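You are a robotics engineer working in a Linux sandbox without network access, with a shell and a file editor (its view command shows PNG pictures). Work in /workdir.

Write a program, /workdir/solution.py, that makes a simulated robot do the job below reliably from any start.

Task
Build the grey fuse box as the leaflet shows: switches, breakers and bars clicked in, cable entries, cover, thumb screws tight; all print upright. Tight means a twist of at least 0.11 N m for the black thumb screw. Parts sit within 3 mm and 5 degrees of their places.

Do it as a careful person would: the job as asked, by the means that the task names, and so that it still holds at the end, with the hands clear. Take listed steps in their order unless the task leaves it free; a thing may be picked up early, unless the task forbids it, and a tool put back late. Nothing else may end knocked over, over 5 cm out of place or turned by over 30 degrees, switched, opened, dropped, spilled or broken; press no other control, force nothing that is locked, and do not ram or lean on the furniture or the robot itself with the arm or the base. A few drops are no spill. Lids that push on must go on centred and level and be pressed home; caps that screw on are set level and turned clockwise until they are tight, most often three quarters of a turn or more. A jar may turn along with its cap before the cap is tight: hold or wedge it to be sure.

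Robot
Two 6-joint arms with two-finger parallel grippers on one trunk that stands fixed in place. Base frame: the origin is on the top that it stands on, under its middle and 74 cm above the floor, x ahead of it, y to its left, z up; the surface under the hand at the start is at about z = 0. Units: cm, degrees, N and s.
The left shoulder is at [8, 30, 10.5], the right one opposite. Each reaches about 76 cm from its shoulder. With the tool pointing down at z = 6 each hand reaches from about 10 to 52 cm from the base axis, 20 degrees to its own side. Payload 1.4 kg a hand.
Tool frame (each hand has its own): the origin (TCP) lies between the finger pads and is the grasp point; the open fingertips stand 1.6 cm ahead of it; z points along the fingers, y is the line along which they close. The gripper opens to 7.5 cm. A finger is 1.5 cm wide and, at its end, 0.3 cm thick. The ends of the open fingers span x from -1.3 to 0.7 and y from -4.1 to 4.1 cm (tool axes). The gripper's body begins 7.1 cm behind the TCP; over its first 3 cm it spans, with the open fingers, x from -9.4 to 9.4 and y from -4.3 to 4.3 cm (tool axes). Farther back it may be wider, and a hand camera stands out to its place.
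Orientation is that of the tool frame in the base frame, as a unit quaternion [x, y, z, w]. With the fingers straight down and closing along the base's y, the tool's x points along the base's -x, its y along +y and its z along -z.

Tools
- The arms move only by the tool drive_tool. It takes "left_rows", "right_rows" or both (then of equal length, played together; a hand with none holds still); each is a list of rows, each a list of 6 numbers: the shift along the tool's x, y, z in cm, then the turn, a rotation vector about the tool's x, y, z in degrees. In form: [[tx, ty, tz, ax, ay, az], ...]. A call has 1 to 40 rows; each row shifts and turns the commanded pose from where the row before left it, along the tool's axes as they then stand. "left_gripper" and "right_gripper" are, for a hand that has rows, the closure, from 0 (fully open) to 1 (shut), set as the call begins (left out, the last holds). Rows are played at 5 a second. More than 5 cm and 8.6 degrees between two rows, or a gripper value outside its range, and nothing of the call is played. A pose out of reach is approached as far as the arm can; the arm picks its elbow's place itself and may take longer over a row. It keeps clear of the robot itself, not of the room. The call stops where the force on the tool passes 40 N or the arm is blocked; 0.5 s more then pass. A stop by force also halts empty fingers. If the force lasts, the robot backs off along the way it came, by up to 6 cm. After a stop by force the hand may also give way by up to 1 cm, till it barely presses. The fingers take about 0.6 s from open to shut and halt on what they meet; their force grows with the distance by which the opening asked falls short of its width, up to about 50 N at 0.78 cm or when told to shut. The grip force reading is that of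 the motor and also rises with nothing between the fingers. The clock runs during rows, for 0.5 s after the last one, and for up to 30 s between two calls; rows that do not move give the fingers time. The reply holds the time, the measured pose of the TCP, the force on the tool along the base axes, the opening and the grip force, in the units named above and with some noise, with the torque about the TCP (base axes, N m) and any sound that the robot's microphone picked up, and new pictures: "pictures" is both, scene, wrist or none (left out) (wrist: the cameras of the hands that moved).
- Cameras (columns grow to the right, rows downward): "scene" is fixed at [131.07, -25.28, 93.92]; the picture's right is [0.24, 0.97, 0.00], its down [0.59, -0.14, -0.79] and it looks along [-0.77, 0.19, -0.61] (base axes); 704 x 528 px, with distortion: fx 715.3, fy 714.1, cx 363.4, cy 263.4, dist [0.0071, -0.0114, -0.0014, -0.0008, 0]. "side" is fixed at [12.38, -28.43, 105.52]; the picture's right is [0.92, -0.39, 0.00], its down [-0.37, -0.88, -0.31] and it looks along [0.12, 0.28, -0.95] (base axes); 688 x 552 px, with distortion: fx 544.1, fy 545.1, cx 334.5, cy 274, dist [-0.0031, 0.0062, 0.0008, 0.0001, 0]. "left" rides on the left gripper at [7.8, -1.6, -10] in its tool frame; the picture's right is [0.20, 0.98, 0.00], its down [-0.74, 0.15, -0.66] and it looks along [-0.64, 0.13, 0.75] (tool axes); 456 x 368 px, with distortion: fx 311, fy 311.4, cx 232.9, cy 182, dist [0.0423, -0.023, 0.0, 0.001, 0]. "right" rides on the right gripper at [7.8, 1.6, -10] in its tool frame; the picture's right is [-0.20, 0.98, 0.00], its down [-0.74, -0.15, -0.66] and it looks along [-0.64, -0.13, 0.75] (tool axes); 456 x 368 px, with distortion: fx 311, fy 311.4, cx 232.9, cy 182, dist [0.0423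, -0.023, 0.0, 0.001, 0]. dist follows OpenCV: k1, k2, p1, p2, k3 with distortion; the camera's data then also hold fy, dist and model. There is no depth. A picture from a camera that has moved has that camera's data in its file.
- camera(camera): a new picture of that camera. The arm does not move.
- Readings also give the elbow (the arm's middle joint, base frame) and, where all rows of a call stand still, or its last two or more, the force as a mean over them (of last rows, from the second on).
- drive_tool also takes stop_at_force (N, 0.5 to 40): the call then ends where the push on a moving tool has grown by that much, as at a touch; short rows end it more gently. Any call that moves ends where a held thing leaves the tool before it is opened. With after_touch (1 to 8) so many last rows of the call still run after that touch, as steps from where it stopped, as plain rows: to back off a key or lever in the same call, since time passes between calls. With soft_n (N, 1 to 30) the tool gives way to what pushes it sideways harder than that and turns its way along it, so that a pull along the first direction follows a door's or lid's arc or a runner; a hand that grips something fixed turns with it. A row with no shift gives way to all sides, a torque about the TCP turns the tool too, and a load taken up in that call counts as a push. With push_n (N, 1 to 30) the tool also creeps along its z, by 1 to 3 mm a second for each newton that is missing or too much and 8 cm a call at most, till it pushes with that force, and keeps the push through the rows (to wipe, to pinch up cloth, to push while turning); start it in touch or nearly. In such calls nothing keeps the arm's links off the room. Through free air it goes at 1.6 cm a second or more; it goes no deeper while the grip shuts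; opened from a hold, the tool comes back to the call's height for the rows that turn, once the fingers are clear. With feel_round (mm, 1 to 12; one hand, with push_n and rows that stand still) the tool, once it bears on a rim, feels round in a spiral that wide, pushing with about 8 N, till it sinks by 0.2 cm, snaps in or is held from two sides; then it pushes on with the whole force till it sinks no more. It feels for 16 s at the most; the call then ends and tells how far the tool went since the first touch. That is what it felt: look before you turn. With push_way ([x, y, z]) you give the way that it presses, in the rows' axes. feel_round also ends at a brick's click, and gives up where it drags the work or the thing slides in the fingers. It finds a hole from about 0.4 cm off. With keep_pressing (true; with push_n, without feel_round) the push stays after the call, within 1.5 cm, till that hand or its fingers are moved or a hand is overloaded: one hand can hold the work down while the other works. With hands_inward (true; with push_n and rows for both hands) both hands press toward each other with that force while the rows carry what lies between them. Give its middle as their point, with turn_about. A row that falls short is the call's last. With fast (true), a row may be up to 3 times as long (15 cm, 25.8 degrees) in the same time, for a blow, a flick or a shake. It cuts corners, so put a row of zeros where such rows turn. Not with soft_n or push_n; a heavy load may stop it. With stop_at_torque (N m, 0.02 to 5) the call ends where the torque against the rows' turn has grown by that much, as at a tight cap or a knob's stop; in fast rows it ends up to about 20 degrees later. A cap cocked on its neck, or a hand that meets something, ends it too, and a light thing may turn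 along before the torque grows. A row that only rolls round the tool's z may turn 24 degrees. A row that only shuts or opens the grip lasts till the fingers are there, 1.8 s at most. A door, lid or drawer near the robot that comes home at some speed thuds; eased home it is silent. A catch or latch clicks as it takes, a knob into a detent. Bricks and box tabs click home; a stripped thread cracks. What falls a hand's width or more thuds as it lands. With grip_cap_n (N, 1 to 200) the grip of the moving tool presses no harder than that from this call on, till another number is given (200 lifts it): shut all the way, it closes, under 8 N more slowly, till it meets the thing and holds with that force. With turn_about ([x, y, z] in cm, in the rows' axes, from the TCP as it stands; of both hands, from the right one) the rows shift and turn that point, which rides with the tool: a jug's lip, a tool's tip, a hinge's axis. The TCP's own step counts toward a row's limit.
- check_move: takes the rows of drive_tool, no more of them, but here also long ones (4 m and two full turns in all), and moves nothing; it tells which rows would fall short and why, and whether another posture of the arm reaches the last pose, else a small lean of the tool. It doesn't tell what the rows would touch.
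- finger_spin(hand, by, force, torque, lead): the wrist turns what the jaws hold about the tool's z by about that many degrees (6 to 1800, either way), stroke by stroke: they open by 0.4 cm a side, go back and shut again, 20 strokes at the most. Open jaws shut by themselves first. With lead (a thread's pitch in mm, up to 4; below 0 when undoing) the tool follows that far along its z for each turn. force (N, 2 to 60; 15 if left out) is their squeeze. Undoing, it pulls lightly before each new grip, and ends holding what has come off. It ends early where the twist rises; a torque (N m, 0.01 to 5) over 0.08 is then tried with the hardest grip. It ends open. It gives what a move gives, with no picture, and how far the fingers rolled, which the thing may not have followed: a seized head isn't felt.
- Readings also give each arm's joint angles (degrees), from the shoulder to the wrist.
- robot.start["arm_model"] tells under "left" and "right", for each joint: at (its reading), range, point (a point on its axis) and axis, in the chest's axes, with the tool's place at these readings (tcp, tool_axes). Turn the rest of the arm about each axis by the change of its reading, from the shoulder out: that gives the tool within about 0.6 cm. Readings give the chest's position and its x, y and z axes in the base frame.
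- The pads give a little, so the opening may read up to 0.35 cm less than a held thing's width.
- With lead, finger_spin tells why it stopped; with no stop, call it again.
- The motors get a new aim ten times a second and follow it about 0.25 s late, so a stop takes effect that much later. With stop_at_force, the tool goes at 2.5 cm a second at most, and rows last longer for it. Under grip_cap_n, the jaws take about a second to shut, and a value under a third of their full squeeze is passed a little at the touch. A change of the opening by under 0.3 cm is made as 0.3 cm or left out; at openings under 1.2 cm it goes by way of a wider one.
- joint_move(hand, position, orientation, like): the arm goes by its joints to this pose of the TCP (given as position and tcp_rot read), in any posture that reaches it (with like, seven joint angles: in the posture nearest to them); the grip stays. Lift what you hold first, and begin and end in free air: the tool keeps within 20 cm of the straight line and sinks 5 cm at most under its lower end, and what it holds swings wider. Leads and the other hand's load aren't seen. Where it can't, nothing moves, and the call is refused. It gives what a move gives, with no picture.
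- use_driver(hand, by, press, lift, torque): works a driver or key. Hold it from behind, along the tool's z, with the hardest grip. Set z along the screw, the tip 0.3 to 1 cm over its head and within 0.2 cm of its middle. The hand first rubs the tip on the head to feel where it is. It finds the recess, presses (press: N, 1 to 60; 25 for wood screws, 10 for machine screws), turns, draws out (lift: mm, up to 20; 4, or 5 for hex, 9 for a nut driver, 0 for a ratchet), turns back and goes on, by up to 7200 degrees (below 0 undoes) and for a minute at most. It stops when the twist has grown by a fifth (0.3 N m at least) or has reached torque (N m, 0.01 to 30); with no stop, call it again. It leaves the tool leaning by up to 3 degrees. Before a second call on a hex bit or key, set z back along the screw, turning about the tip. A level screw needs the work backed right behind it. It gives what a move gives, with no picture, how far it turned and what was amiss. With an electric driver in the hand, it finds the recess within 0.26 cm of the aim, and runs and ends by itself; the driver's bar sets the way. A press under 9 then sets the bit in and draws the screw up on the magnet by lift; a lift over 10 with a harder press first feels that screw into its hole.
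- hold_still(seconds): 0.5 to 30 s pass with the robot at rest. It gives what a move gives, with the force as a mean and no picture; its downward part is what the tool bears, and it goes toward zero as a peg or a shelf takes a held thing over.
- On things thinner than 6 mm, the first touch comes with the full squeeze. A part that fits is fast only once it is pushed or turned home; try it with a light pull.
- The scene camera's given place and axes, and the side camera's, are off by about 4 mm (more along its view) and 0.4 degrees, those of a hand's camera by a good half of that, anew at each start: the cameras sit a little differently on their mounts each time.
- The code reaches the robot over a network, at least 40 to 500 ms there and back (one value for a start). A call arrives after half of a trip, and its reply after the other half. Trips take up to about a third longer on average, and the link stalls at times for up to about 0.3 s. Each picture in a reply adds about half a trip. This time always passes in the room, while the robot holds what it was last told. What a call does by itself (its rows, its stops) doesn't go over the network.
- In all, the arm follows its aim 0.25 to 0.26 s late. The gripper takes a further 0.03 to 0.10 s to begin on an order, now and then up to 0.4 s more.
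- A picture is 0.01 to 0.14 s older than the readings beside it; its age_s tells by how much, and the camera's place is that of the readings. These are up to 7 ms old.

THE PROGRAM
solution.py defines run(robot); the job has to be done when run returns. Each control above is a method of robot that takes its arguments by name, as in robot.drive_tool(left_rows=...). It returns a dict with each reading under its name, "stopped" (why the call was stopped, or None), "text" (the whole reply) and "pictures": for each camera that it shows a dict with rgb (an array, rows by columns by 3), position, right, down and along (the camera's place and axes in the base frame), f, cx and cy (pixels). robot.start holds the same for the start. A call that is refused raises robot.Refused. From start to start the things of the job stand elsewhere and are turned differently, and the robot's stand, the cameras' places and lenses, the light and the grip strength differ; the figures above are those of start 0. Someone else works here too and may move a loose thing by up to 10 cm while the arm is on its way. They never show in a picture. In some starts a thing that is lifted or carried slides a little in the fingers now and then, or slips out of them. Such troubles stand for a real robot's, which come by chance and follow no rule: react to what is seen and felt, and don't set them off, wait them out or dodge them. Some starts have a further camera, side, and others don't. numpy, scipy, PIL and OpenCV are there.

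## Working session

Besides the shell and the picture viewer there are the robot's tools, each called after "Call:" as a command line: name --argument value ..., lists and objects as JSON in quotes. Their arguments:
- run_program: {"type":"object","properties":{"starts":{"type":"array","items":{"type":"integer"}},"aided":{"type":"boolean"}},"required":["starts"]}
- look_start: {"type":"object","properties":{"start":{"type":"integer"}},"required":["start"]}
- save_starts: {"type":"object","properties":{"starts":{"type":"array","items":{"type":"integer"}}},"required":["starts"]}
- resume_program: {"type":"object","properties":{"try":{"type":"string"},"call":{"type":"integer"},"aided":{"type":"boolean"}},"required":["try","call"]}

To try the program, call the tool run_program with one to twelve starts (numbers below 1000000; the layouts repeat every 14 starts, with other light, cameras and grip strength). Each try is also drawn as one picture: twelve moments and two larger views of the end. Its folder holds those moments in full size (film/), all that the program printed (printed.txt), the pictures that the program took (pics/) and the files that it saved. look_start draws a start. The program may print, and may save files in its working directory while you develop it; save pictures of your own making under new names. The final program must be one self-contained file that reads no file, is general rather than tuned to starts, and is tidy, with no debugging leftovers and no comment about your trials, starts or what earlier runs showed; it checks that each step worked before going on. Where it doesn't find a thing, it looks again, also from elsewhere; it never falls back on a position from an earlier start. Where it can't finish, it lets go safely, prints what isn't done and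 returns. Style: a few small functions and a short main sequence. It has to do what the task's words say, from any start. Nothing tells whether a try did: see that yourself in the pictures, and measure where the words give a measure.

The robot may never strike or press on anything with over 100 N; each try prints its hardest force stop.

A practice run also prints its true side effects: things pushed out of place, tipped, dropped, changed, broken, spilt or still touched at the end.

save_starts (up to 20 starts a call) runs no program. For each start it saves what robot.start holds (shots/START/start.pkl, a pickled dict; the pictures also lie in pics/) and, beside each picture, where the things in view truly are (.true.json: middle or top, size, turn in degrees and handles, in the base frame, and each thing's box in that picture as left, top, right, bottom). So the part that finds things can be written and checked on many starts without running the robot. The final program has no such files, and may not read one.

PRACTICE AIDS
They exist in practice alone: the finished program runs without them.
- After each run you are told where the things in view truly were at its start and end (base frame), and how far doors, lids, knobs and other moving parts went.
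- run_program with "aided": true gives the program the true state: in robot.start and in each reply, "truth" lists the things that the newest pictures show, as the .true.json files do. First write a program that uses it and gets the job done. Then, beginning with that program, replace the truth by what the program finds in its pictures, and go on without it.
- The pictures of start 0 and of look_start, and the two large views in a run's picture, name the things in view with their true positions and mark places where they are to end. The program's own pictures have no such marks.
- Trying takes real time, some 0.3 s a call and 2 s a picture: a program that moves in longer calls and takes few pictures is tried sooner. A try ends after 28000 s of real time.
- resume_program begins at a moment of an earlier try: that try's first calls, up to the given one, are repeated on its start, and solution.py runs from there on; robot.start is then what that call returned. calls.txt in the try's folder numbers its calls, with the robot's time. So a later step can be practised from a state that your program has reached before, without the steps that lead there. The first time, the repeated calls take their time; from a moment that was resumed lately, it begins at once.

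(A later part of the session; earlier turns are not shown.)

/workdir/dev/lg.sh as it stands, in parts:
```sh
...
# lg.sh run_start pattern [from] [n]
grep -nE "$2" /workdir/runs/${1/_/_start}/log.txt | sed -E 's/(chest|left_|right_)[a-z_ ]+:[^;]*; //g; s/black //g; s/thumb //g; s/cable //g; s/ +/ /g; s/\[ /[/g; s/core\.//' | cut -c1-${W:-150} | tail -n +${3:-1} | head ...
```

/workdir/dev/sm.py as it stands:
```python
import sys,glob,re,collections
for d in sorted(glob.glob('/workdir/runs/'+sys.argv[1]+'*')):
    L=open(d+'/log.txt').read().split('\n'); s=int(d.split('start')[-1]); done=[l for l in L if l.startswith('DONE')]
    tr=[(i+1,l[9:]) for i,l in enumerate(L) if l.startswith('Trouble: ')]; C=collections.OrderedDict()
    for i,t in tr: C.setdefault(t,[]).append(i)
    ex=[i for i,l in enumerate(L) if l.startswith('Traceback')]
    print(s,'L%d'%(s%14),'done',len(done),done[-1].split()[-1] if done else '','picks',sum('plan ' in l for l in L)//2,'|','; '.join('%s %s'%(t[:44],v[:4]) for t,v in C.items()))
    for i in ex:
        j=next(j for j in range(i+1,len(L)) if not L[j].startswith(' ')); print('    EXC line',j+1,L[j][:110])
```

Call:
run_program --starts '[350,352,353,354,357,359,360,363]' --aided true

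```text
start 350: the program ran to its end; ended at 1659 s after 1543 calls; force stops 1, the hardest at 51 N; side effects: none; picture: runs/023_start350/film.png
truly, at the start (base frame, cm): black cable entry middle [23.1, 1.9, 2.6], turned -69.0 degrees; black cable entry middle [15.4, -36.7, 1.4], turned -146.0 degrees; white fuse box cover middle [39.5, -26.0, 3.3], turned -90.0 degrees; red main switch middle [41.5, 23.6, 5.0], turned -90.0 degrees; black trip switch middle [51.7, 19.1, 2.6], turned 0.0 degrees; blue circuit breaker middle [28.5, 15.6, 5.0], turned -90.0 degrees; blue circuit breaker middle [28.5, 25.2, 5.0], turned -90.0 degrees; blue circuit breaker middle [28.5, 30.0, 5.0], turned -90.0 degrees; yellow circuit breaker middle [28.5, 20.4, 5.0], turned -90.0 degrees; yellow circuit breaker middle [28.5, 34.8, 5.0], turned -90.0 degrees; blue neutral bar middle [41.5, 29.6, 2.5], turned 0.0 degrees; green earth bar middle [41.0, 36.2, 1.9], turned -169.0 degrees; black thumb screw middle [6.9, 2.1, 1.3], turned 126.0 degrees; black thumb screw middle [20.3, -18.5, 1.9], turned -6.0 degrees; grey fuse box middle [36.0, 0.0, 4.2], turned -90.0 degrees; fuse box kit board middle [36.0, 0.0, 1.5], turned -90.0 degrees
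truly, at the end (base frame, cm): black cable entry middle [23.1, 1.8, 2.6], turned -69.0 degrees; black cable entry middle [15.4, -36.7, 1.4], turned -146.0 degrees; white fuse box cover middle [36.3, 0.2, 6.9], turned -89.0 degrees; red main switch middle [36.2, 6.4, 5.7], turned -89.0 degrees; black trip switch middle [52.0, 19.1, 2.6], turned 0.0 degrees; blue circuit breaker middle [28.5, 15.6, 5.0], turned -90.0 degrees; blue circuit breaker middle [28.5, 25.2, 5.0], turned -90.0 degrees; blue circuit breaker middle [28.5, 30.0, 5.0], turned -90.0 degrees; yellow circuit breaker middle [36.4, -7.1, 5.7], turned -89.0 degrees; yellow circuit breaker middle [28.5, 34.8, 5.0], turned -90.0 degrees; blue neutral bar middle [41.5, 29.6, 2.5], turned 0.0 degrees; green earth bar middle [41.0, 36.2, 1.9], turned -169.0 degrees; black thumb screw middle [43.4, -9.3, 7.5], turned 165.0 degrees; black thumb screw middle [29.1, 9.5, 7.5], turned -155.0 degrees; grey fuse box middle [36.3, 0.1, 4.2], turned -89.0 degrees; fuse box kit board middle [36.0, 0.0, 1.5], turned -90.0 degrees

start 352: the program ran to its end; ended at 1496 s after 1398 calls; force stops 0; side effects: none; picture: runs/023_start352/film.png
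truly, at the start (base frame, cm): black cable entry middle [18.5, 1.6, 1.4], turned 136.0 degrees; black cable entry middle [19.8, -28.9, 1.4], turned 60.0 degrees; white fuse box cover middle [45.0, -27.1, 3.2], turned 92.0 degrees; red main switch middle [41.5, 23.6, 5.0], turned -90.0 degrees; black trip switch middle [38.2, 17.9, 3.0], turned 118.0 degrees; blue circuit breaker middle [28.5, 15.6, 5.0], turned -90.0 degrees; blue circuit breaker middle [28.5, 25.2, 5.0], turned -90.0 degrees; blue circuit breaker middle [28.5, 30.0, 5.0], turned -90.0 degrees; yellow circuit breaker middle [28.5, 20.4, 5.0], turned -90.0 degrees; yellow circuit breaker middle [28.5, 34.8, 5.0], turned -90.0 degrees; blue neutral bar middle [51.3, 29.4, 0.7], turned 90.0 degrees; green earth bar middle [39.5, 34.6, 1.9], turned -33.0 degrees; black thumb screw middle [17.3, -15.7, 1.3], turned -33.0 degrees; black thumb screw middle [19.6, -17.3, 1.3], turned 158.0 degrees; grey fuse box middle [36.0, 0.0, 4.2], turned -90.0 degrees; fuse box kit board middle [36.0, 0.0, 1.5], turned -90.0 degrees
truly, at the end (base frame, cm): black cable entry middle [18.5, 1.6, 1.4], turned 136.0 degrees; black cable entry middle [19.8, -28.9, 1.4], turned 60.0 degrees; white fuse box cover middle [35.9, 0.0, 6.9], turned -90.0 degrees; red main switch middle [35.9, 6.3, 5.7], turned -90.0 degrees; black trip switch middle [38.2, 17.9, 3.0], turned 125.0 degrees; blue circuit breaker middle [28.5, 15.6, 5.0], turned -90.0 degrees; blue circuit breaker middle [28.5, 25.2, 5.0], turned -90.0 degrees; blue circuit breaker middle [28.5, 30.0, 5.0], turned -90.0 degrees; yellow circuit breaker middle [36.0, -7.2, 5.7], turned -90.0 degrees; yellow circuit breaker middle [28.5, 34.8, 5.0], turned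 -90.0 degrees; blue neutral bar middle [51.3, 29.4, 0.7], turned 90.0 degrees; green earth bar middle [39.5, 34.6, 1.9], turned -33.0 degrees; black thumb screw middle [28.9, 9.5, 7.5], turned 96.0 degrees; black thumb screw middle [43.0, -9.4, 7.5], turned -61.0 degrees; fuse box kit board middle [36.0, 0.0, 1.5], turned -90.0 degrees; grey fuse box middle [35.9, 0.0, 4.2], turned -90.0 degrees

start 353: the program ran to its end; ended at 1403 s after 811 calls; force stops 0; side effects: none; picture: runs/023_start353/film.png
truly, at the start (base frame, cm): black cable entry middle [13.3, -24.9, 1.4], turned -87.0 degrees; black cable entry middle [11.6, 12.5, 1.4], turned -116.0 degrees; white fuse box cover middle [34.5, -21.0, 3.3], turned -90.0 degrees; red main switch middle [36.5, 28.6, 5.0], turned -90.0 degrees; black trip switch middle [36.5, 21.6, 5.0], turned -90.0 degrees; blue circuit breaker middle [23.5, 20.6, 5.0], turned -90.0 degrees; blue circuit breaker middle [23.5, 30.2, 5.0], turned -90.0 degrees; blue circuit breaker middle [23.5, 35.0, 5.0], turned -90.0 degrees; yellow circuit breaker middle [23.5, 25.4, 5.0], turned -90.0 degrees; yellow circuit breaker middle [23.5, 39.8, 5.0], turned -90.0 degrees; blue neutral bar middle [44.8, 36.1, 1.9], turned 54.0 degrees; green earth bar middle [34.8, 42.8, 1.9], turned 168.0 degrees; black thumb screw middle [15.3, -19.6, 1.6], turned -9.0 degrees; black thumb screw middle [13.3, 0.1, 0.9], turned -32.0 degrees; grey fuse box middle [31.0, 5.0, 4.2], turned -90.0 degrees; fuse box kit board middle [31.0, 5.0, 1.5], turned -90.0 degrees
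truly, at the end (base frame, cm): black cable entry middle [13.3, -24.9, 1.4], turned -87.0 degrees; black cable entry middle [11.6, 12.5, 1.4], turned -116.0 degrees; white fuse box cover middle [30.8, 4.8, 6.9], turned -90.0 degrees; red main switch middle [30.7, 11.1, 5.7], turned -89.0 degrees; black trip switch middle [36.5, 21.6, 5.0], turned -90.0 degrees; blue circuit breaker middle [23.5, 20.6, 5.0], turned -90.0 degrees; blue circuit breaker middle [23.5, 30.2, 5.0], turned -90.0 degrees; blue circuit breaker middle [23.5, 35.0, 5.0], turned -90.0 degrees; yellow circuit breaker middle [23.5, 25.4, 5.0], turned -90.0 degrees; yellow circuit breaker middle [30.8, -2.4, 5.7], turned -89.0 degrees; blue neutral bar middle [44.8, 36.1, 1.9], turned 54.0 degrees; green earth bar middle [34.7, 42.8, 1.9], turned 168.0 degrees; black thumb screw middle [37.9, -4.6, 7.5], turned -63.0 degrees; black thumb screw middle [23.7, 14.3, 7.5], turned -103.0 degrees; grey fuse box middle [30.8, 4.8, 4.2], turned -89.0 degrees; fuse box kit board middle [31.0, 5.0, 1.5], turned -90.0 degrees

start 354: the program ran to its end; ended at 908 s after 802 calls; force stops 1, the hardest at 44 N; side effects: none; picture: runs/023_start354/film.png
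truly, at the start (base frame, cm): black cable entry middle [16.5, -11.6, 1.4], turned -12.0 degrees; black cable entry middle [19.2, -5.7, 1.4], turned 122.0 degrees; white fuse box cover middle [41.2, -25.4, 3.3], turned 85.0 degrees; red main switch middle [41.5, 23.6, 5.0], turned -90.0 degrees; black trip switch middle [39.4, 17.2, 3.0], turned -99.0 degrees; blue circuit breaker middle [28.5, 15.6, 5.0], turned -90.0 degrees; blue circuit breaker middle [28.5, 25.2, 5.0], turned -90.0 degrees; blue circuit breaker middle [28.5, 30.0, 5.0], turned -90.0 degrees; yellow circuit breaker middle [28.5, 20.4, 5.0], turned -90.0 degrees; yellow circuit breaker middle [28.5, 34.8, 5.0], turned -90.0 degrees; blue neutral bar middle [41.5, 29.6, 2.5], turned 0.0 degrees; green earth bar middle [40.4, 33.7, 1.9], turned -155.0 degrees; black thumb screw middle [20.3, -26.7, 1.6], turned 178.0 degrees; black thumb screw middle [15.1, -32.6, 0.9], turned 55.0 degrees; grey fuse box middle [36.0, 0.0, 4.2], turned -90.0 degrees; fuse box kit board middle [36.0, 0.0, 1.5], turned -90.0 degrees
truly, at the end (base frame, cm): black cable entry middle [16.5, -11.6, 1.4], turned -12.0 degrees; black cable entry middle [19.2, -5.7, 1.4], turned 122.0 degrees; white fuse box cover middle [35.9, 0.2, 6.9], turned -89.0 degrees; red main switch middle [35.9, 6.4, 5.7], turned -90.0 degrees; black trip switch middle [39.4, 17.2, 3.0], turned -108.0 degrees; blue circuit breaker middle [28.5, 15.6, 5.0], turned -90.0 degrees; blue circuit breaker middle [28.5, 25.2, 5.0], turned -90.0 degrees; blue circuit breaker middle [28.5, 30.0, 5.0], turned -90.0 degrees; yellow circuit breaker middle [28.5, 20.4, 5.0], turned -90.0 degrees; yellow circuit breaker middle [36.1, -7.1, 5.7], turned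 -89.0 degrees; blue neutral bar middle [41.5, 29.6, 2.5], turned 0.0 degrees; green earth bar middle [40.3, 33.7, 1.9], turned -155.0 degrees; black thumb screw middle [43.1, -9.3, 8.1], turned -55.0 degrees; black thumb screw middle [28.9, 9.5, 7.5], turned -83.0 degrees; grey fuse box middle [36.0, 0.1, 4.2], turned -89.0 degrees; fuse box kit board middle [36.0, 0.0, 1.5], turned -90.0 degrees

start 357: the program ran to its end; ended at 2201 s after 2123 calls; force stops 0; side effects: unit screw is still touched; picture: runs/023_start357/film.png
truly, at the start (base frame, cm): black cable entry middle [20.4, -12.2, 2.0], turned -131.0 degrees; black cable entry middle [22.3, 2.8, 2.6], turned 41.0 degrees; white fuse box cover middle [39.5, -26.0, 3.3], turned -90.0 degrees; red main switch middle [51.7, 26.0, 2.6], turned 0.0 degrees; black trip switch middle [38.3, 16.9, 3.0], turned 114.0 degrees; blue circuit breaker middle [28.5, 15.6, 5.0], turned -90.0 degrees; blue circuit breaker middle [28.5, 25.2, 5.0], turned -90.0 degrees; blue circuit breaker middle [28.5, 30.0, 5.0], turned -90.0 degrees; yellow circuit breaker middle [28.5, 20.4, 5.0], turned -90.0 degrees; yellow circuit breaker middle [28.5, 34.8, 5.0], turned -90.0 degrees; blue neutral bar middle [39.1, 29.8, 1.9], turned 168.0 degrees; green earth bar middle [47.8, 35.5, 1.9], turned -164.0 degrees; black thumb screw middle [25.0, -24.8, 2.5], turned 48.0 degrees; black thumb screw middle [21.8, -19.9, 1.5], turned -170.0 degrees; fuse box leaflet middle [62.9, -9.1, 13.3], turned -88.0 degrees; grey fuse box middle [36.0, 0.0, 4.2], turned -90.0 degrees
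truly, at the end (base frame, cm): black cable entry middle [18.9, -10.8, 0.7], turned -119.0 degrees; black cable entry middle [22.3, 2.8, 2.6], turned 41.0 degrees; white fuse box cover middle [36.1, 0.6, 6.9], turned -91.0 degrees; red main switch middle [36.1, 6.4, 5.7], turned -90.0 degrees; black trip switch middle [38.4, 16.9, 3.0], turned 118.0 degrees; blue circuit breaker middle [28.5, 15.6, 5.0], turned -90.0 degrees; blue circuit breaker middle [28.5, 25.2, 5.0], turned -90.0 degrees; blue circuit breaker middle [28.5, 30.0, 5.0], turned -90.0 degrees; yellow circuit breaker middle [36.1, -6.8, 5.8], turned -90.0 degrees; yellow circuit breaker middle [28.5, 34.8, 5.0], turned -90.0 degrees; blue neutral bar middle [39.1, 29.8, 1.9], turned 168.0 degrees; green earth bar middle [47.9, 35.5, 1.9], turned -164.0 degrees; black thumb screw middle [29.4, 10.2, 9.6], turned -106.0 degrees; black thumb screw middle [21.8, -20.0, 1.4], turned -137.0 degrees; grey fuse box middle [36.1, 0.1, 4.2], turned -90.0 degrees; fuse box kit board middle [36.0, 0.0, 1.5], turned -90.0 degrees

start 359: the program ran to its end; ended at 1488 s after 1121 calls; force stops 0; side effects: none; picture: runs/023_start359/film.png
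truly, at the start (base frame, cm): black cable entry middle [18.9, -6.6, 1.4], turned -5.0 degrees; black cable entry middle [17.2, -28.9, 1.4], turned 144.0 degrees; white fuse box cover middle [39.5, -21.0, 3.3], turned -90.0 degrees; red main switch middle [51.9, 27.5, 2.5], turned 0.0 degrees; black trip switch middle [51.3, 16.9, 2.7], turned 0.0 degrees; blue circuit breaker middle [28.5, 20.6, 5.0], turned -90.0 degrees; blue circuit breaker middle [28.5, 30.2, 5.0], turned -90.0 degrees; blue circuit breaker middle [28.5, 35.0, 5.0], turned -90.0 degrees; yellow circuit breaker middle [28.5, 25.4, 5.0], turned -90.0 degrees; yellow circuit breaker middle [28.5, 39.8, 5.0], turned -90.0 degrees; blue neutral bar middle [45.3, 35.1, 1.9], turned -24.0 degrees; green earth bar middle [36.4, 40.6, 1.9], turned -106.0 degrees; black thumb screw middle [20.0, -8.8, 1.3], turned 42.0 degrees; black thumb screw middle [25.7, -16.0, 2.5], turned -117.0 degrees; grey fuse box middle [36.0, 5.0, 4.2], turned -90.0 degrees; fuse box kit board middle [36.0, 5.0, 1.5], turned -90.0 degrees
truly, at the end (base frame, cm): black cable entry middle [18.6, -6.4, 1.4], turned -3.0 degrees; black cable entry middle [17.2, -28.9, 1.4], turned 144.0 degrees; white fuse box cover middle [35.9, 4.9, 6.9], turned -90.0 degrees; red main switch middle [36.0, 11.2, 5.7], turned -90.0 degrees; black trip switch middle [51.6, 16.9, 2.6], turned 0.0 degrees; blue circuit breaker middle [28.5, 20.6, 5.0], turned -90.0 degrees; blue circuit breaker middle [28.5, 30.2, 5.0], turned -90.0 degrees; blue circuit breaker middle [28.5, 35.0, 5.0], turned -90.0 degrees; yellow circuit breaker middle [36.0, -2.3, 5.7], turned -90.0 degrees; yellow circuit breaker middle [28.5, 39.8, 5.0], turned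 -90.0 degrees; blue neutral bar middle [45.3, 35.1, 1.9], turned -24.0 degrees; green earth bar middle [36.4, 40.5, 1.9], turned -106.0 degrees; black thumb screw middle [29.0, 14.4, 7.5], turned -139.0 degrees; black thumb screw middle [42.9, -4.6, 7.5], turned 171.0 degrees; grey fuse box middle [36.0, 4.9, 4.2], turned -90.0 degrees; fuse box kit board middle [36.0, 5.0, 1.5], turned -90.0 degrees

start 360: the program ran to its end; ended at 1099 s after 663 calls; force stops 0; side effects: none; picture: runs/023_start360/film.png
truly, at the start (base frame, cm): black cable entry middle [19.2, -31.1, 0.7], turned -64.0 degrees; black cable entry middle [16.1, -23.7, 1.4], turned 19.0 degrees; white fuse box cover middle [39.5, -26.0, 3.3], turned -90.0 degrees; red main switch middle [41.5, 23.6, 5.0], turned -90.0 degrees; black trip switch middle [51.3, 2.5, 2.7], turned 0.0 degrees; blue circuit breaker middle [28.5, 15.6, 5.0], turned -90.0 degrees; blue circuit breaker middle [28.5, 25.2, 5.0], turned -90.0 degrees; blue circuit breaker middle [28.5, 30.0, 5.0], turned -90.0 degrees; yellow circuit breaker middle [28.5, 20.4, 5.0], turned -90.0 degrees; yellow circuit breaker middle [28.5, 34.8, 5.0], turned -90.0 degrees; blue neutral bar middle [48.9, 27.1, 1.9], turned -112.0 degrees; green earth bar middle [48.1, 36.5, 1.9], turned 172.0 degrees; black thumb screw middle [18.0, -3.4, 1.3], turned -81.0 degrees; black thumb screw middle [15.5, -20.4, 0.9], turned 20.0 degrees; fuse box kit board middle [36.0, 0.0, 1.5], turned -90.0 degrees; grey fuse box middle [36.0, 0.0, 4.2], turned -90.0 degrees
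truly, at the end (base frame, cm): black cable entry middle [19.2, -31.1, 0.7], turned -64.0 degrees; black cable entry middle [16.1, -23.7, 1.4], turned 19.0 degrees; white fuse box cover middle [36.0, -0.1, 6.9], turned -90.0 degrees; red main switch middle [36.1, 6.3, 5.7], turned -90.0 degrees; black trip switch middle [51.6, 2.5, 2.6], turned 0.0 degrees; blue circuit breaker middle [28.5, 15.6, 5.0], turned -90.0 degrees; blue circuit breaker middle [28.5, 25.2, 5.0], turned -90.0 degrees; blue circuit breaker middle [28.5, 30.0, 5.0], turned -90.0 degrees; yellow circuit breaker middle [28.5, 20.4, 5.0], turned -90.0 degrees; yellow circuit breaker middle [36.0, -7.2, 5.7], turned -90.0 degrees; blue neutral bar middle [48.9, 27.1, 1.9], turned -112.0 degrees; green earth bar middle [48.1, 36.5, 1.9], turned 172.0 degrees; black thumb screw middle [43.0, -9.6, 7.5], turned -77.0 degrees; black thumb screw middle [29.1, 9.5, 7.5], turned -152.0 degrees; fuse box kit board middle [36.0, 0.0, 1.5], turned -90.0 degrees; grey fuse box middle [36.1, 0.0, 4.2], turned -90.0 degrees

start 363: the program ran to its end; ended at 1208 s after 812 calls; force stops 0; side effects: none; picture: runs/023_start363/film.png
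truly, at the start (base frame, cm): black cable entry middle [15.6, 13.8, 2.1], turned -25.0 degrees; black cable entry middle [14.1, -1.3, 1.4], turned 138.0 degrees; white fuse box cover middle [34.5, -21.0, 3.3], turned -90.0 degrees; red main switch middle [34.4, 26.8, 3.0], turned 1.0 degrees; black trip switch middle [45.8, 8.2, 2.8], turned 0.0 degrees; blue circuit breaker middle [23.5, 20.6, 5.0], turned -90.0 degrees; blue circuit breaker middle [23.5, 30.2, 5.0], turned -90.0 degrees; blue circuit breaker middle [23.5, 35.0, 5.0], turned -90.0 degrees; yellow circuit breaker middle [23.5, 25.4, 5.0], turned -90.0 degrees; yellow circuit breaker middle [23.5, 39.8, 5.0], turned -90.0 degrees; blue neutral bar middle [36.5, 34.6, 2.5], turned 0.0 degrees; green earth bar middle [42.8, 41.5, 1.9], turned 51.0 degrees; black thumb screw middle [6.2, 12.5, 1.3], turned 125.0 degrees; black thumb screw middle [14.6, -6.8, 1.3], turned 0.0 degrees; grey fuse box middle [31.0, 5.0, 4.2], turned -90.0 degrees; fuse box kit board middle [31.0, 5.0, 1.5], turned -90.0 degrees
truly, at the end (base frame, cm): black cable entry middle [15.5, 13.8, 2.1], turned -25.0 degrees; black cable entry middle [14.1, -1.3, 1.4], turned 138.0 degrees; white fuse box cover middle [30.9, 5.0, 6.9], turned -90.0 degrees; red main switch middle [30.9, 11.3, 5.7], turned -90.0 degrees; black trip switch middle [45.9, 8.2, 2.8], turned 0.0 degrees; blue circuit breaker middle [23.5, 20.6, 5.0], turned -90.0 degrees; blue circuit breaker middle [23.5, 30.2, 5.0], turned -90.0 degrees; blue circuit breaker middle [23.5, 35.0, 5.0], turned -90.0 degrees; yellow circuit breaker middle [31.0, -2.2, 5.7], turned -90.0 degrees; yellow circuit breaker middle [23.5, 39.8, 5.0], turned -90.0 degrees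; blue neutral bar middle [36.5, 34.6, 2.5], turned 0.0 degrees; green earth bar middle [42.8, 41.5, 1.9], turned 51.0 degrees; black thumb screw middle [38.0, -4.4, 7.5], turned 166.0 degrees; black thumb screw middle [23.9, 14.5, 7.5], turned 89.0 degrees; grey fuse box middle [31.0, 5.0, 4.2], turned -90.0 degrees; fuse box kit board middle [31.0, 5.0, 1.5], turned -90.0 degrees
```

```bash
cd /workdir; dev/py dev/sm.py 023; for s in 350 352 353 354 357 359 360 363; do echo "== $s hops: $(grep -E 'X mouth|X hop|tight|DONE' runs/023_start$s/log.txt | awk '/X mouth/{printf " M"} /X hop/{printf "."} /tight/{printf " T%d",$2} /DONE/{printf " |%s",$NF}')"; done
```

```text
350 L0 done 5 1655s picks 14 | the hand is too near the robot's body [203, 646, 666, 693]; the thumb screw is not rightly in the finger [558]
352 L2 done 5 1490s picks 8 | the thumb screw has moved [205]; the thumb screw does not go in [827]; the fuse box is not where it was [841]
353 L3 done 5 1396s picks 8 | 
354 L4 done 5 902s picks 9 | the cover is not rightly in the fingers [155]; no clear place to look from [225]; the thumb screw is not rightly in the finger [507]; the thumb screw has moved [522]
357 L7 done 3 512s picks 10 | the hand is too near the robot's body [375, 1641]; the thumb screw does not go in [1017, 1609]; the fuse box is not where it was [1032, 1623]
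359 L9 done 5 1482s picks 9 | 
360 L10 done 5 1093s picks 7 | 
363 L13 done 5 1201s picks 9 | the fingers met something beside the cover [221]
== 350 hops:  |138s |194s |246s M. T2190 |654s M.. T2198 |1655s
== 352 hops:  |152s |207s |265s M.......... M.......... M.......... M.......... M.. T2183 |1125s M. T2178 |1490s
== 353 hops:  |198s |343s |422s M. T2357 |887s M. T2188 |1396s
== 354 hops:  |140s |196s |268s M..... T2188 |651s M.... T6 |902s
== 357 hops:  |297s |450s |512s M.......... M.......... M.......... M.......... M.......... M.......... M.......... M.......... M.......... M.......... M.......... M...
== 359 hops:  |305s |357s |414s M.. T2186 |765s M..... T2188 |1482s
== 360 hops:  |174s |298s |351s M. T2240 |705s M. T2187 |1093s
== 363 hops:  |252s |311s |402s M.. T2182 |804s M. T2188 |1201s
```

```bash
cd /workdir; for s in 352 357; do echo == $s; grep -E "X |Trouble" runs/023_start$s/log.txt | sed -E 's/ +/ /g; s/\[ /[/g' | awk '/true/{t=$0; next} {print $0, t; t=""}' | cut -c1-130 | head -26; done
```

```text
== 352
Trouble: the thumb screw has moved 
 X mouth [0.01 0.01 -0.01]  X true [-1. 0.1 1.1] t 2 F [0.1 0. -1.4] whit
 X hop aim [0. 0.] tip [-0.02 -0.06 -0.21]  X true [-0.4 -0.2 0.9] t 3 F [-0.3 0.8 0.7] whit
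 X hop aim [0.04 0. ] tip [0.02 -0.18 -0.24]  X true [-0.3 -0.3 1. ] t 3 F [-0.3 -1.3 -0.7] whit
 X hop aim [0.04 -0.08] tip [-0.04 -0.3 -0.25]  X true [-0.4 -0.5 0.9] t 2 F [-1.7 -3. 0.4] whit
 X hop aim [-0.04 -0.16] tip [-0. -0.26 -0.2 ]  X true [-0.3 -0.4 1. ] t 3 F [-1.8 -4.3 -3.2] whit
 X hop aim [-0.08 -0.16] tip [-0.1 -0.03 -0.24]  X true [-0.3 -0.3 0.9] t 2 F [-4.6 -8. -4. ] whit
 X hop aim [-0.08 -0.12] tip [-0.14 -0.03 -0.19]  X true [-0.3 -0.3 0.9] t 2 F [2.8 4.7 2.3] whit
 X hop aim [-0.08 -0.16] tip [-0.18 -0.21 -0.22]  X true [-0.4 -0.5 0.9] t 3 F [-1.6 -2.3 -1.3] whit
 X hop aim [-0.08 -0.16] tip [-0.29 -0.18 -0.17]  X true [-0.5 -0.5 1. ] t 2 F [0.4 -0.5 -1. ] whit
 X hop aim [-0.08 -0.16] tip [-0.13 -0.22 -0.19]  X true [-0.4 -0.4 1. ] t 2 F [-0.2 1.9 0.8] whit
 X hop aim [-0.04 -0.16] tip [0. -0.2 -0.25]  X true [-0.3 -0.4 0.9] t 2 F [-1.3 -0.2 0.5] whit
 X mouth [0.16 0.19 -0.23]  X true [0.5 -0.6 1. ] t 2 F [-2.2 -4. -2.5] whit
 X hop aim [0. 0.] tip [0.03 -0.12 -0.08]  X true [-0.3 -0.2 0.9] t 2 F [-3.8 -7. -3.7] whit
 X hop aim [-0.04 0.12] tip [-0.01 0.09 -0.38]  X true [-0.1 0. 0.6] t 3 F [-5. -8.7 -3.6] whit
 X hop aim [-0.08 0.12] tip [-0.05 0.21 -0.34]  X true [-0.1 0.1 0.7] t 3 F [-1.7 -4.9 -2. ] whit
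 X hop aim [-0.08 0.12] tip [-0.21 -0.08 0.23]  X true [-0.4 -0.2 1.2] t 3 F [-3.6 -7.3 -4.2] whit
 X hop aim [0. 0.16] tip [0.07 0.2 -0.33]  X true [-0.2 0.1 0.6] t 3 F [1.4 2.5 1. ] whit
 X hop aim [0. 0.16] tip [0.11 0.2 -0.34]  X true [-0.2 0.1 0.6] t 3 F [0.8 3.8 0.7] whit
 X hop aim [0.04 0.16] tip [0.13 0.27 -0.13]  X true [-0.1 0.2 0.8] t 3 F [-1.4 -3.4 -1.8] whit
 X hop aim [0. 0.16] tip [-0.01 0.16 -0.34]  X true [-0.2 0.1 0.6] t 3 F [0.1 -0.4 -1.5] whit
 X hop aim [0.04 0.12] tip [0.13 0.16 -0.36]  X true [-0.1 0.1 0.7] t 2 F [-4.6 -8.5 -4.3] whit
 X hop aim [0.04 0.12] tip [0.04 0.15 -0.37]  X true [-0.2 0.1 0.6] t 2 F [-0.8 -2.4 0.1] whit
 X mouth [0.16 0.18 -0.23]  X true [-1.1 0.2 0.9] t 3 F [-0.1 -1.8 -1.8] whit
 X hop aim [0. 0.] tip [0.07 -0.05 -0.23]  X true [-0.1 0. 0.7] t 2 F [1.4 2.9 0.9] whit
 X hop aim [0. 0.] tip [-0.1 0.06 -0.33]  X true [-0.1 0. 0.6] t 2 F [0.5 1.6 1.7] whit
== 357
Trouble: the hand is too near the robot's body 
 X mouth [-0.08 -0.1 0.08]  X true [-0.6 0.7 0.9] t 4 F [-0.2 -0.2 -1.8] whit
 X hop aim [0. 0.] tip [0.13 0.04 -0.31]  X true [-0. 0.1 0.7] t 4 F [-4.7 -7.3 -3.7] whit
 X hop aim [0.04 0.04] tip [0.06 -0.12 -0.19]  X true [-0. 0. 0.8] t 4 F [3.3 4.5 0.4] whit
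 X hop aim [0.08 0.12] tip [0.06 0.2 -0.4 ]  X true [0.1 0.1 0.6] t 4 F [-1.3 -2.6 -0.1] whit
 X hop aim [0.08 0.12] tip [0.18 0.21 -0.35]  X true [0.1 0.1 0.6] t 4 F [2. 2.3 0.8] whit
 X hop aim [0.12 0.12] tip [0.21 0.24 -0.38]  X true [0.1 0.1 0.6] t 4 F [0.2 0.8 -0.2] whit
 X hop aim [0.12 0.16] tip [-0.01 0.39 -0.34]  X true [0.1 0.1 0.6] t 4 F [1.4 1.9 -0.4] whit
 X hop aim [0.12 0.2 ] tip [0.08 0.17 0.08]  X true [0.1 0. 1.1] t 4 F [-2.2 -1.4 -1.6] whit
 X hop aim [0.12 0.28] tip [0.03 0.36 -0.36]  X true [0.1 0.1 0.6] t 4 F [-1.4 -2. -0.8] whit
 X hop aim [0.12 0.28] tip [0.04 0.26 -0.37]  X true [0.1 0. 0.6] t 3 F [0.2 -1.7 -1.2] whit
 X hop aim [0.12 0.28] tip [0.07 0.36 -0.27]  X true [-0.07 -0.12 0.7 ] t 4 F [-0.8 -2.6 -0.9] whit
 X mouth [-0.04 -0.05 0.04]  X true [0.83 -0.32 0.9 ] t 3 F [1.4 1.4 -1.1] whit
 X hop aim [0. 0.] tip [0.02 0.17 -0.3 ]  X true [-0.07 -0.02 0.7 ] t 4 F [-0.6 -0.6 0. ] whit
 X hop aim [0. 0.08] tip [-0.01 -0.04 -0.29]  X true [0.03 -0.12 0.7 ] t 4 F [1. 2.1 0.5] whit
 X hop aim [0. 0.08] tip [-0.12 0.23 -0.36]  X true [-0.07 -0.02 0.6 ] t 5 F [2.2 4.1 4.3] whit
 X hop aim [-0.04 0.08] tip [-0.14 0.31 -0.29]  X true [0.03 -0.02 0.7 ] t 4 F [3. 3.3 2.2] whit
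 X hop aim [-0.08 0.16] tip [-0.15 0.28 -0.32]  X true [0.03 -0.02 0.6 ] t 4 F [-0.8 -2.1 -1. ] whit
 X hop aim [-0.08 0.16] tip [0.06 0.12 -0.31]  X true [0.03 -0.12 0.6 ] t 5 F [0.5 2.8 -1.3] whit
 X hop aim [-0.08 0.16] tip [-0.25 0.31 -0.34]  X true [-0.17 0.08 0.6 ] t 4 F [-1.5 -2.4 -1.1] whit
 X hop aim [-0.08 0.16] tip [-0.11 0.13 -0.36]  X true [-0.07 -0.02 0.6 ] t 4 F [-2.2 -1.7 -1.9] whit
 X hop aim [-0.08 0.2 ] tip [-0.18 0.34 -0.34]  X true [0.03 0.08 0.6 ] t 5 F [1.9 1.5 0.6] whit
 X hop aim [-0.08 0.2 ] tip [-0.22 0.36 -0.34]  X true [0.03 0.08 0.6 ] t 5 F [-1.4 -2.6 -0.9] whit
 X mouth [-0.2 -0.24 0.19]  X true [-0.67 0.48 1.1 ] t 5 F [3.3 4.9 1.6] whit
 X hop aim [0. 0.] tip [0.29 0.14 -0.25]  X true [0.03 -0.32 0.9 ] t 5 F [-3.6 -4.9 -2.9] whit
 X hop aim [0.2 0.08] tip [0.29 0.26 -0.53]  X true [-0.07 -0.22 0.6 ] t 5 F [0.8 0.9 1. ] whit
```

```bash
cd /workdir; tail -n 75 runs/023_start354/log.txt | grep -vE "l1 |r1 " | sed -E 's/ +/ /g; s/\[ /[/g; s/stopped in row ([0-9]+).*/STOP \1/; s/(left|right)_gripper/g/; s/black thumb //' | cut -c1-170;  for s in 350 352 353 354 359 360 363; do grep -E "X |Trouble" runs/023_start$s/log.txt | sed -E 's/ +/ /g; s/\[ /[/g' | awk '/true/{t=$0; next} {print $0, t; t=""}' | grep hop | tail -n 9 | cut -c1-100; done
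```

```text
 X true [-0.06 0.08 0.6 ] t 1 F [-3.2 -2. -2.5] whit
 X hop aim [0. 0.] tip [0.18 0.06 -0.32]
 X true [0.04 0.08 0.6 ] t 2 F [2.2 2.2 1.3] whit
 X hop aim [0.12 0. ] tip [0.28 0.05 -0.29]
 X true [0.04 0.08 0.6 ] t 2 F [-0.9 0. -0.8] whit
 X hop aim [0.2 0. ] tip [0.37 -0.01 -0.29]
 X true [-0.06 -0.12 0.2 ] t 2 F [1. 0.4 1. ] whit
 X hop aim [0.24 0. ] tip [0.21 -0.22 -0.76]
 #778 878s r3 [0. 0. 0.] {'grip_cap_n': 200, 'g': 0.36} at [42.96 -10.82 8.64] F [1.6 1. 0.4] w 4.83 
 #779 879s r4 [0.56 0.24 -4.46] at [41.12 -11.82 12.26] F [0.3 0.9 -0.3] w 4.83 
 v780 fit box 0.47 at [35.88 0.18 5.47] moved [0.03 -0.06 0.07] [-0. 0.1 -0. ] TRUE grey fuse [36.0, 0.1, 4.2] y-90 t0
 v780 fit screw 0.85 at [43.34 -9.34 8.07] moved [0.37 -0.18 -0.14] [-0.4 0.7 -0. ] TRUE black thu [43.0, -9.4, 8.1] y-48 t0
 sits? [-0.28 -0.21 -0.2 0.77 0.01 0.01]
 strokes of 4 right
 #781 884s r15 [-1.75 -3.74 -0.07] {'g': 0.4933333333333334} at [43.07 -11.01 13.2 ] F [-7.5 -4.2 -3.1] w 3.84 
 v782 fit box 0.70 at [36.18 0.35 5.24] moved [0.3 0.17 -0.23] [-0.3 0.3 0. ] TRUE grey fuse [36.0, 0.1, 4.2] y-90 t0
 #791 892s r3 [0. 0. 0.] {'grip_cap_n': 10, 'g': 1.0} at [43.16 -10.9 8.68] F [1.1 1.6 0.7] w 2.39 
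 #792 893s r3 [0.08 -0.43 -0.25] {'stop_at_torque': 0.12} at [43.16 -10.9 8.72] F [5.4 3.1 1.9] w 2.39 STOP 3
 stroke False 4.6 [0.17, -0.08, -0.05] True
 #793 895s r3 [0. 0. 0.] {'grip_cap_n': 200, 'g': 0.4933333333333334} at [43.15 -10.82 8.72] F [-0.5 -0.3 -1. ] w 3.8 
 #796 898s r3 [0. 0. 0.] {'grip_cap_n': 200, 'g': 1.0} at [43.23 -10.82 8.77] F [0.2 0.8 0. ] w 2.36 
 #797 898s r6 [0.08 -0.33 -0.15] {'stop_at_torque': 0.25} at [43.19 -10.78 8.76] F [-1.2 -0.1 -0.5] w 2.36 STOP 3
 stroke True 2.1 [0.22, -0.18, -0.06] True
 #798 900s r3 [0. 0. 0.] {'grip_cap_n': 200, 'g': 0.4933333333333334} at [43.18 -10.81 8.84] F [-2.3 -1.2 -0.9] w 3.84 
 tight 6.642385152325559
 #799 901s r3 [0. 0. 0.] {'grip_cap_n': 200, 'g': 0.4933333333333334} at [43.18 -10.81 8.84] F [-1.8 -1.2 -1.7] w 3.84 
 #800 902s r4 [-0.23 0.27 -4.15] at [43.21 -10.88 12.43] F [-2.4 -1.6 -3.4] w 3.84 
DONE thumb screw 902s
 #802 908s r20 [28.54 11.35 -13.54] at [24.04 -35.79 21.18] F [2.5 0. 4.7] w 3.84 
 X hop aim [0. 0.] tip [-0.1 -0.01 -0.93]  X true [0. 0. 0.] t 0 F [0.7 2.4 -0.3] whit
 X hop aim [0. 0.] tip [-0.03 -0.13 -0.27]  X true [-0.1 0.1 0.7] t 2 F [-2.4 -0.8 -1.6] whit
 X hop aim [0. -0.04] tip [0. -0.04 -0.95]  X true [0. -0. 0.] t 0 F [0.9 0.2 1.6] whit
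 X hop aim [0.04 0. ] tip [-0.01 0.03 -0.32]  X true [-0.1 -0.1 0.6] t 2 F [4.4 7.8 4.7] whit
 X hop aim [0.04 0. ] tip [0.1 0.06 -0.39]  X true [-0.1 0. 0.6] t 3 F [-3.4 -4.7 -2.6] whit
 X hop aim [0.04 0. ] tip [0.1 0.05 -0.33]  X true [-0.1 0. 0.6] t 2 F [2.3 5.7 2.7] whit
 X hop aim [0.04 0. ] tip [0.18 -0.04 -0.35]  X true [-0.1 -0.1 0.6] t 3 F [0.3 0.1 0.1] whit
 X hop aim [0.04 0. ] tip [-0.06 -0.01 -0.36]  X true [-0.1 -0.1 0.7] t 3 F [-2.9 -5.2 -2.4] whit
 X hop aim [0.04 0. ] tip [0.16 0.1 -0.41]  X true [-0.1 0.1 0.6] t 2 F [-1.9 -5.4 -2.1] whit
 X hop aim [0. 0.] tip [-0.09 -0.01 -0.33]  X true [-0.1 -0.1 0.6] t 1 F [-2.8 -3.7 -1.6] whit
 X hop aim [0. 0.] tip [-0.02 0.18 -0.92]  X true [0. 0. 0.] t 0 F [-4.1 -7.4 -3.3] whit
 X hop aim [0. 0.] tip [-0.08 -0.03 -0.87]  X true [0. -0. 0.] t 0 F [3.1 1.8 -1.6] whit
 X hop aim [0. 0.] tip [-0.06 0.02 -0.88]  X true [0. 0. 0.] t 0 F [-1.6 -2.8 -1. ] whit
 X hop aim [0. 0.] tip [-0.05 0.09 -0.92]  X true [-0.06 -0.02 0. ] t 0 F [-0.3 -0.1 1.1] whit
 X hop aim [0. 0.] tip [0.04 0.03 -0.07]  X true [-0.1 -0.1 0.9] t 9 F [-0.3 0.8 0.2] whit
 X hop aim [-0.12 -0.12] tip [-0.1 -0.22 0.06]  X true [-0.2 -0.3 1. ] t 8 F [3.4 5.7 1.6] whit
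 X hop aim [-0.16 0.08] tip [-0.23 0.2 -0.33]  X true [-0.2 0. 0.6] t 8 F [-1.2 -2.7 -0.9] whit
 X hop aim [-0.2 0.12] tip [-0.3 0.04 -0.05]  X true [-0.3 -0.1 0.9] t 7 F [-3.2 -5.3 -2.9] whit
 X hop aim [-0.12 0.2 ] tip [0. 0.3 -0.82]  X true [0.1 0. 0. ] t 0 F [1.5 1.1 -0.8] whit
 X hop aim [0. 0.] tip [0.18 0.06 -0.32]  X true [-0.06 0.08 0.6 ] t 1 F [-3.2 -2. -2.5] whit
 X hop aim [0.12 0. ] tip [0.28 0.05 -0.29]  X true [0.04 0.08 0.6 ] t 2 F [2.2 2.2 1.3] whit
 X hop aim [0.2 0. ] tip [0.37 -0.01 -0.29]  X true [0.04 0.08 0.6 ] t 2 F [-0.9 0. -0.8] whit
 X hop aim [0.24 0. ] tip [0.21 -0.22 -0.76]  X true [-0.06 -0.12 0.2 ] t 2 F [1. 0.4 1. ] whit
 X hop aim [0. 0.] tip [0.08 -0.11 -0.33]  X true [-0.2 0. 0.7] t 2 F [-2.3 -4.4 -1.5] whit
 X hop aim [0.04 -0.04] tip [0.01 -0.02 -0.95]  X true [-0.1 0. 0. ] t 0 F [-3.3 -6.5 -4.8] whit
 X hop aim [0. 0.] tip [0.03 -0.11 0.04]  X true [0.04 -0.02 1. ] t 4 F [6. 4.5 1.2] whit
 X hop aim [-0.04 0.12] tip [-0.11 -0.04 -0.33]  X true [-0.06 -0.02 0.6 ] t 4 F [-4.1 -1.8 -2.7] wh
 X hop aim [-0.12 0.04] tip [-0.16 0.05 -0.34]  X true [-0.06 -0.02 0.6 ] t 4 F [2. 2. 0.4] whit
 X hop aim [-0.08 0.04] tip [-0.23 0.1 -0.33]  X true [-0.16 -0.02 0.6 ] t 4 F [-2.3 -1.7 -1. ] whit
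 X hop aim [-0.2 0. ] tip [-0.24 0. -0.88]  X true [-0.16 -0.12 0. ] t 0 F [3.4 3.1 1. ] whit
 X hop aim [0. 0.] tip [-0.02 0.08 -0.99]  X true [0.1 0.1 0. ] t 0 F [-1.4 -2.1 -2. ] whit
 X hop aim [0. 0.] tip [-0.01 -0.04 -0.95]  X true [0. -0. 0.] t 0 F [3.7 1.6 0.3] whit
 X hop aim [0. 0.] tip [-0.16 -0.08 -0.13]  X true [-0.2 -0.1 0.8] t 1 F [4. 9.3 3.1] whit
 X hop aim [0.08 0.04] tip [0.16 -0.01 -0.9 ]  X true [0. 0. 0.] t 0 F [0.5 1.5 0.4] whit
 X hop aim [0. 0.] tip [0.03 -0.14 -0.91]  X true [0.1 -0. 0. ] t 0 F [-0.2 0. -0.3] whit
```

```bash
cd /workdir; n=$(grep -n "X mouth" runs/023_start352/log.txt | head -1 | cut -d: -f1); sed -n "$((n-22)),$((n+26))p" runs/023_start352/log.txt | sed -E 's/ +/ /g; s/\[ /[/g; s/stopped in row ([0-9]+).*/STOP \1/; s/(left|right)_gripper/g/; s/black thumb //' | cut -c1-140; grep -E "plan |lowered|pressed|DONE" runs/023_start357/log.txt | head -22 | cut -c1-170
```

```text
 #461 401s r1 [0.2 0.06 0.67] at [28.13 11.01 12.54] F [1.9 2.4 2.5] w 2.39 
 #462 402s r1 [0. 0.07 0.12] at [27.99 11.09 12.56] F [4. 6.7 2.4] w 2.39 
 #463 403s r1 [0.01 -0.09 0.14] at [28.09 11.04 12.49] F [-3. -5.4 -3. ] w 2.39 
 v464 fit screw 0.62 at [29.74 9.66 10.2 ] moved [0.12 0.16 -0.12] [1.3 -0.8 0. ] TRUE black thu [29.0, 9.3, 10.2] y55 t2
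 v464 fit box 0.62 at [36.55 0.04 5.53] moved [-0.13 -0.02 -0.02] [-0.2 0.1 0. ] TRUE grey fuse [36.0, 0.0, 4.2] y-90 t0
 #465 404s r1 [0.18 0.15 -0. ] at [28.01 11.06 12.44] F [-5.2 -9.6 -4.7] w 2.39 
 #466 405s r1 [0.14 0.07 -0.03] at [27.92 11.08 12.5 ] F [0.9 1.7 0.7] w 2.39 
 #467 406s r1 [0.14 -0.02 0.04] at [27.84 10.9 12.16] F [1.4 3.3 1.9] w 2.39 
 #468 407s r1 [-0.17 -0. -0.2 ] at [27.84 10.86 12.24] F [1.4 1.3 0.9] w 2.39 
 #469 408s r1 [0.01 0.48 0.17] at [27.45 11.19 12.27] F [1.9 2.9 1.3] w 2.39 
 #470 409s r1 [0.12 0.46 0.34] at [27.16 11.44 11.85] F [4.4 8.9 2.9] w 2.39 
 #471 409s r1 [0.03 0.08 -0.07] at [27.02 11.46 11.81] F [3.4 5.6 2.2] w 2.39 
 #472 410s r1 [-0.03 -0.05 -0.09] at [27.02 11.39 11.79] F [-0.4 -0.6 -1.3] w 2.39 
 #473 411s r1 [-0.1 -0.02 -0.08] at [27.07 11.47 12.05] F [-0.3 -1.5 -1.6] w 2.39 
 #474 412s r1 [0.15 0. 0.34] at [27.08 11.56 11.9 ] F [1.4 1.8 1.4] w 2.39 
 #475 413s r1 [0.16 -0. 0.31] at [27.02 11.44 11.32] F [2.8 3.7 2.2] w 2.39 
 #476 414s r1 [0.14 -0.01 0.35] at [27.09 11.45 11.31] F [2.5 6.8 3.9] w 2.39 
 #477 414s r1 [0.15 0.01 0.34] at [27.04 11.46 11.24] F [-1.4 -4.3 -0.6] w 2.39 
 #478 415s r1 [-0.26 0.03 -0.61] at [27.04 11.36 11.5 ] F [0.1 0. -1.4] w 2.39 
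 X true [-1. 0.1 1.1] t 2 F [0.1 0. -1.4] whit
 v480 fit screw 0.59 at [28.76 10.01 9.2 ] moved [0.07 0.1 -0.06] [1.1 -0.6 0. ] TRUE black thu [28.0, 9.5, 9.2] y55 t2
 v480 fit box 0.59 at [36.57 0.1 5.58] moved [0.02 0.06 0.05] [-0. -0.1 -0.3] TRUE grey fuse [36.0, 0.0, 4.2] y-90 t0
 X mouth [0.01 0.01 -0.01]
 #481 417s r1 [-0.19 -0. -0.46] at [27.04 11.43 12.17] F [-0.4 -3.4 -2.6] w 2.39 
 #482 418s r1 [0.01 -0.47 0.11] at [27.29 11.35 12.12] F [-4.2 -9.4 -4.5] w 2.39 
 #483 419s r1 [0.05 -0.69 0.15] at [27.98 10.96 11.9 ] F [-1.2 -2.7 0. ] w 2.39 
 #484 420s r1 [-0.03 0.1 -0.06] at [27.96 10.96 11.95] F [-1.7 -3.4 -2.1] w 2.39 
 #485 421s r1 [-0.02 0.08 -0.01] at [27.95 11.07 11.96] F [-1.4 -2.4 -1.1] w 2.39 
 #486 422s r1 [0.07 0.02 -0.03] at [27.86 11.02 11.81] F [3.2 5.3 1.5] w 2.39 
 #487 422s r1 [0.14 -0. 0.36] at [27.72 10.97 11.31] F [5.4 9.4 4.1] w 2.39 
 #488 423s r1 [0.1 -0.03 0.35] at [27.87 10.98 11.22] F [2.1 3.5 2.7] w 2.39 
 #489 424s r1 [0.11 0. 0.32] at [27.87 10.97 11.22] F [2.6 4.3 4.7] w 2.39 
 #490 425s r1 [-0.09 0. -0.5 ] at [27.89 10.95 11.25] F [-0.3 0.8 0.7] w 2.39 
 X true [-0.4 -0.2 0.9] t 3 F [-0.3 0.8 0.7] whit
 X hop aim [0. 0.] tip [-0.02 -0.06 -0.21]
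 #492 426s r1 [-0.26 -0.01 -0.67] at [27.69 10.97 11.67] F [0. -2.6 -3.8] w 2.39 
 #493 427s r1 [-0.26 -0.2 -0.21] at [27.95 10.95 12.02] F [-4.3 -6.8 -4.4] w 2.39 
 #494 428s r1 [-0.03 0.05 0.07] at [27.96 11.09 12.27] F [-1.8 -3.8 -3.8] w 2.39 
 #495 428s r1 [0.18 -0.01 0.25] at [27.95 11.08 12.18] F [-0.4 0.2 0.4] w 2.39 
 #496 429s r1 [0.14 -0.02 0.18] at [27.92 10.95 11.75] F [0.7 1.6 1. ] w 2.39 
 #497 430s r1 [0.12 0.01 0.36] at [27.94 10.89 11.23] F [2.2 4. 2.7] w 2.39 
 #498 431s r1 [0.1 0.02 0.33] at [27.76 11. 11.21] F [1.8 4. 5.1] w 2.39 
 #499 432s r1 [0.1 -0.03 0.32] at [27.9 10.92 11.19] F [1.5 2.7 3.9] w 2.39 
 #500 433s r1 [-0.08 0.01 -0.5 ] at [27.92 10.84 11.23] F [-0.3 -1.3 -0.7] w 2.39 
 X true [-0.3 -0.3 1. ] t 3 F [-0.3 -1.3 -0.7] whit
 X hop aim [0.04 0. ] tip [0.02 -0.18 -0.24]
 #502 434s r1 [-0.27 -0.01 -0.68] at [27.98 10.89 11.72] F [-1.5 -2. -3.8] w 2.39 
 #503 435s r1 [-0.11 0.05 -0.22] at [27.97 11.03 12.07] F [-2.8 -3. -2.5] w 2.39 
 #504 436s r1 [0.13 -0.02 0.06] at [27.94 10.95 12. ] F [1.7 3.1 1.2] w 2.39 
 plan red switch c24 l w4.5 (52,26 t91) T2 SK-10 p0.5 | l w4.5 (17,20 t90) T0 p0.4 | l w4.5 (17,20 t90) T40 p0.4 | l w4.5 (17,-7 t0) T50 p0.6 | l w4.5 (17,-7 t0) T10 p0.8
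 plan red switch c20 l w4.7 (17,27 t90) T0 p0.4 | l w4.5 (17,27 t90) T40 p0.4 | l w4.5 (16,-10 t0) T50 p0.6 | l w4.5 (16,-10 t0) T10 p0.8 | l w4.5 (36,6 t0) T10 p0.8
 plan red switch c16 r w4.5 (16,27 t91) T41 p0.6 | r w4.5 (17,13 t0) T50 p0.9 | l w4.5 (17,13 t0) T0 p1.0 | l w4.5 (36,6 t0) T0 p1.0
 plan red switch c15 r w4.7 (17,9 t0) T49 p0.1 | l w4.5 (17,9 t0) T0 p1.0 | l w4.5 (36,6 t0) T0 p1.0
 plan red switch c9 l w4.5 (17,9 t0) T30 p0.6 | l w4.5 (37,6 t0) T30 p0.6
 plan red switch c7 l w4.7 (37,6 t0) T30 p0.5
   lowered [ 0.03  0.01  0.07 -0.01 -0.23  0.06]
   pressed True [ 0.04 -0.11 -0.08 -0.24  0.25  0.07]
DONE switch 297s
 plan yellow breaker c9 l w4.5 (29,20 t0) T20 p0.6 | l w4.5 (36,-7 t0) T20 p0.6
 plan yellow breaker c7 l w4.6 (36,-7 t0) T20 p0.5
   lowered [-0.05  0.04  0.62  0.43 -0.44  0.  ]
   lowered [ 0.11 -0.07  0.64  0.27 -0.44 -0.02]
   lowered [-0.06  0.11  0.63  0.34 -0.69  0.33]
   lowered [-0.01  0.13  0.64  0.32 -0.41  0.3 ]
   lowered [-0.06  0.08  0.61  0.48 -0.64  0.03]
   lowered [-0.08  0.23  0.48  0.41 -0.1   0.3 ]
   pressed True [-0.04 -0.04 -0.1  -0.23  0.09  0.28]
DONE breaker 450s
 plan white cover c10 r w1.0 (40,-26 t0) T10 p0.5 | r w1.0 (36,-0 t0) T10 p0.5
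 plan white cover c7 r w1.4 (36,-0 t0) T10 p0.4
   lowered [ 0.02  0.02  0.09  0.15 -0.04 -0.04]
```

```bash
cd /workdir; a=$(grep -n "plan yellow breaker c7" runs/023_start357/log.txt | head -1 | cut -d: -f1); b=$(grep -n "DONE breaker" runs/023_start357/log.txt | cut -d: -f1); sed -n "$a,$((b+3))p" runs/023_start357/log.txt | grep -E " fit |lowered|pressed|stop_at" | sed -E 's/ +/ /g; s/\[ /[/g; s/stopped in row ([0-9]+).*/STOP \1/; s/moved.*TRUE/TRUE/' | cut -c1-140 | (head -8; echo ...; tail -12)
```

```text
 v287 fit yellow breaker 0.70 at [37.08 -9.5 12.23] TRUE yellow ci [36.6, -9.2, 11.9] y-91 t2
 v287 fit box 0.80 at [36.48 -0.4 5.64] TRUE grey fuse [36.0, 0.0, 4.2] y-90 t0
 v290 fit yellow breaker 0.69 at [35.79 -8.11 10.44] TRUE yellow ci [35.8, -8.1, 10.7] y-91 t2
 v290 fit box 0.76 at [36.02 -0.05 5.23] TRUE grey fuse [36.0, 0.0, 4.2] y-90 t0
 v295 fit yellow breaker 0.66 at [36.1 -7.27 9.01] TRUE yellow ci [35.8, -7.1, 8.9] y-90 t0
 v295 fit box 0.81 at [36.31 -0.15 5.42] TRUE grey fuse [36.0, 0.0, 4.2] y-90 t0
 lowered [-0.05 0.04 0.62 0.43 -0.44 0. ]
 v304 fit yellow breaker 0.56 at [36.3 -7.28 7.06] TRUE yellow ci [35.9, -7.2, 7.0] y-90 t1
...
```

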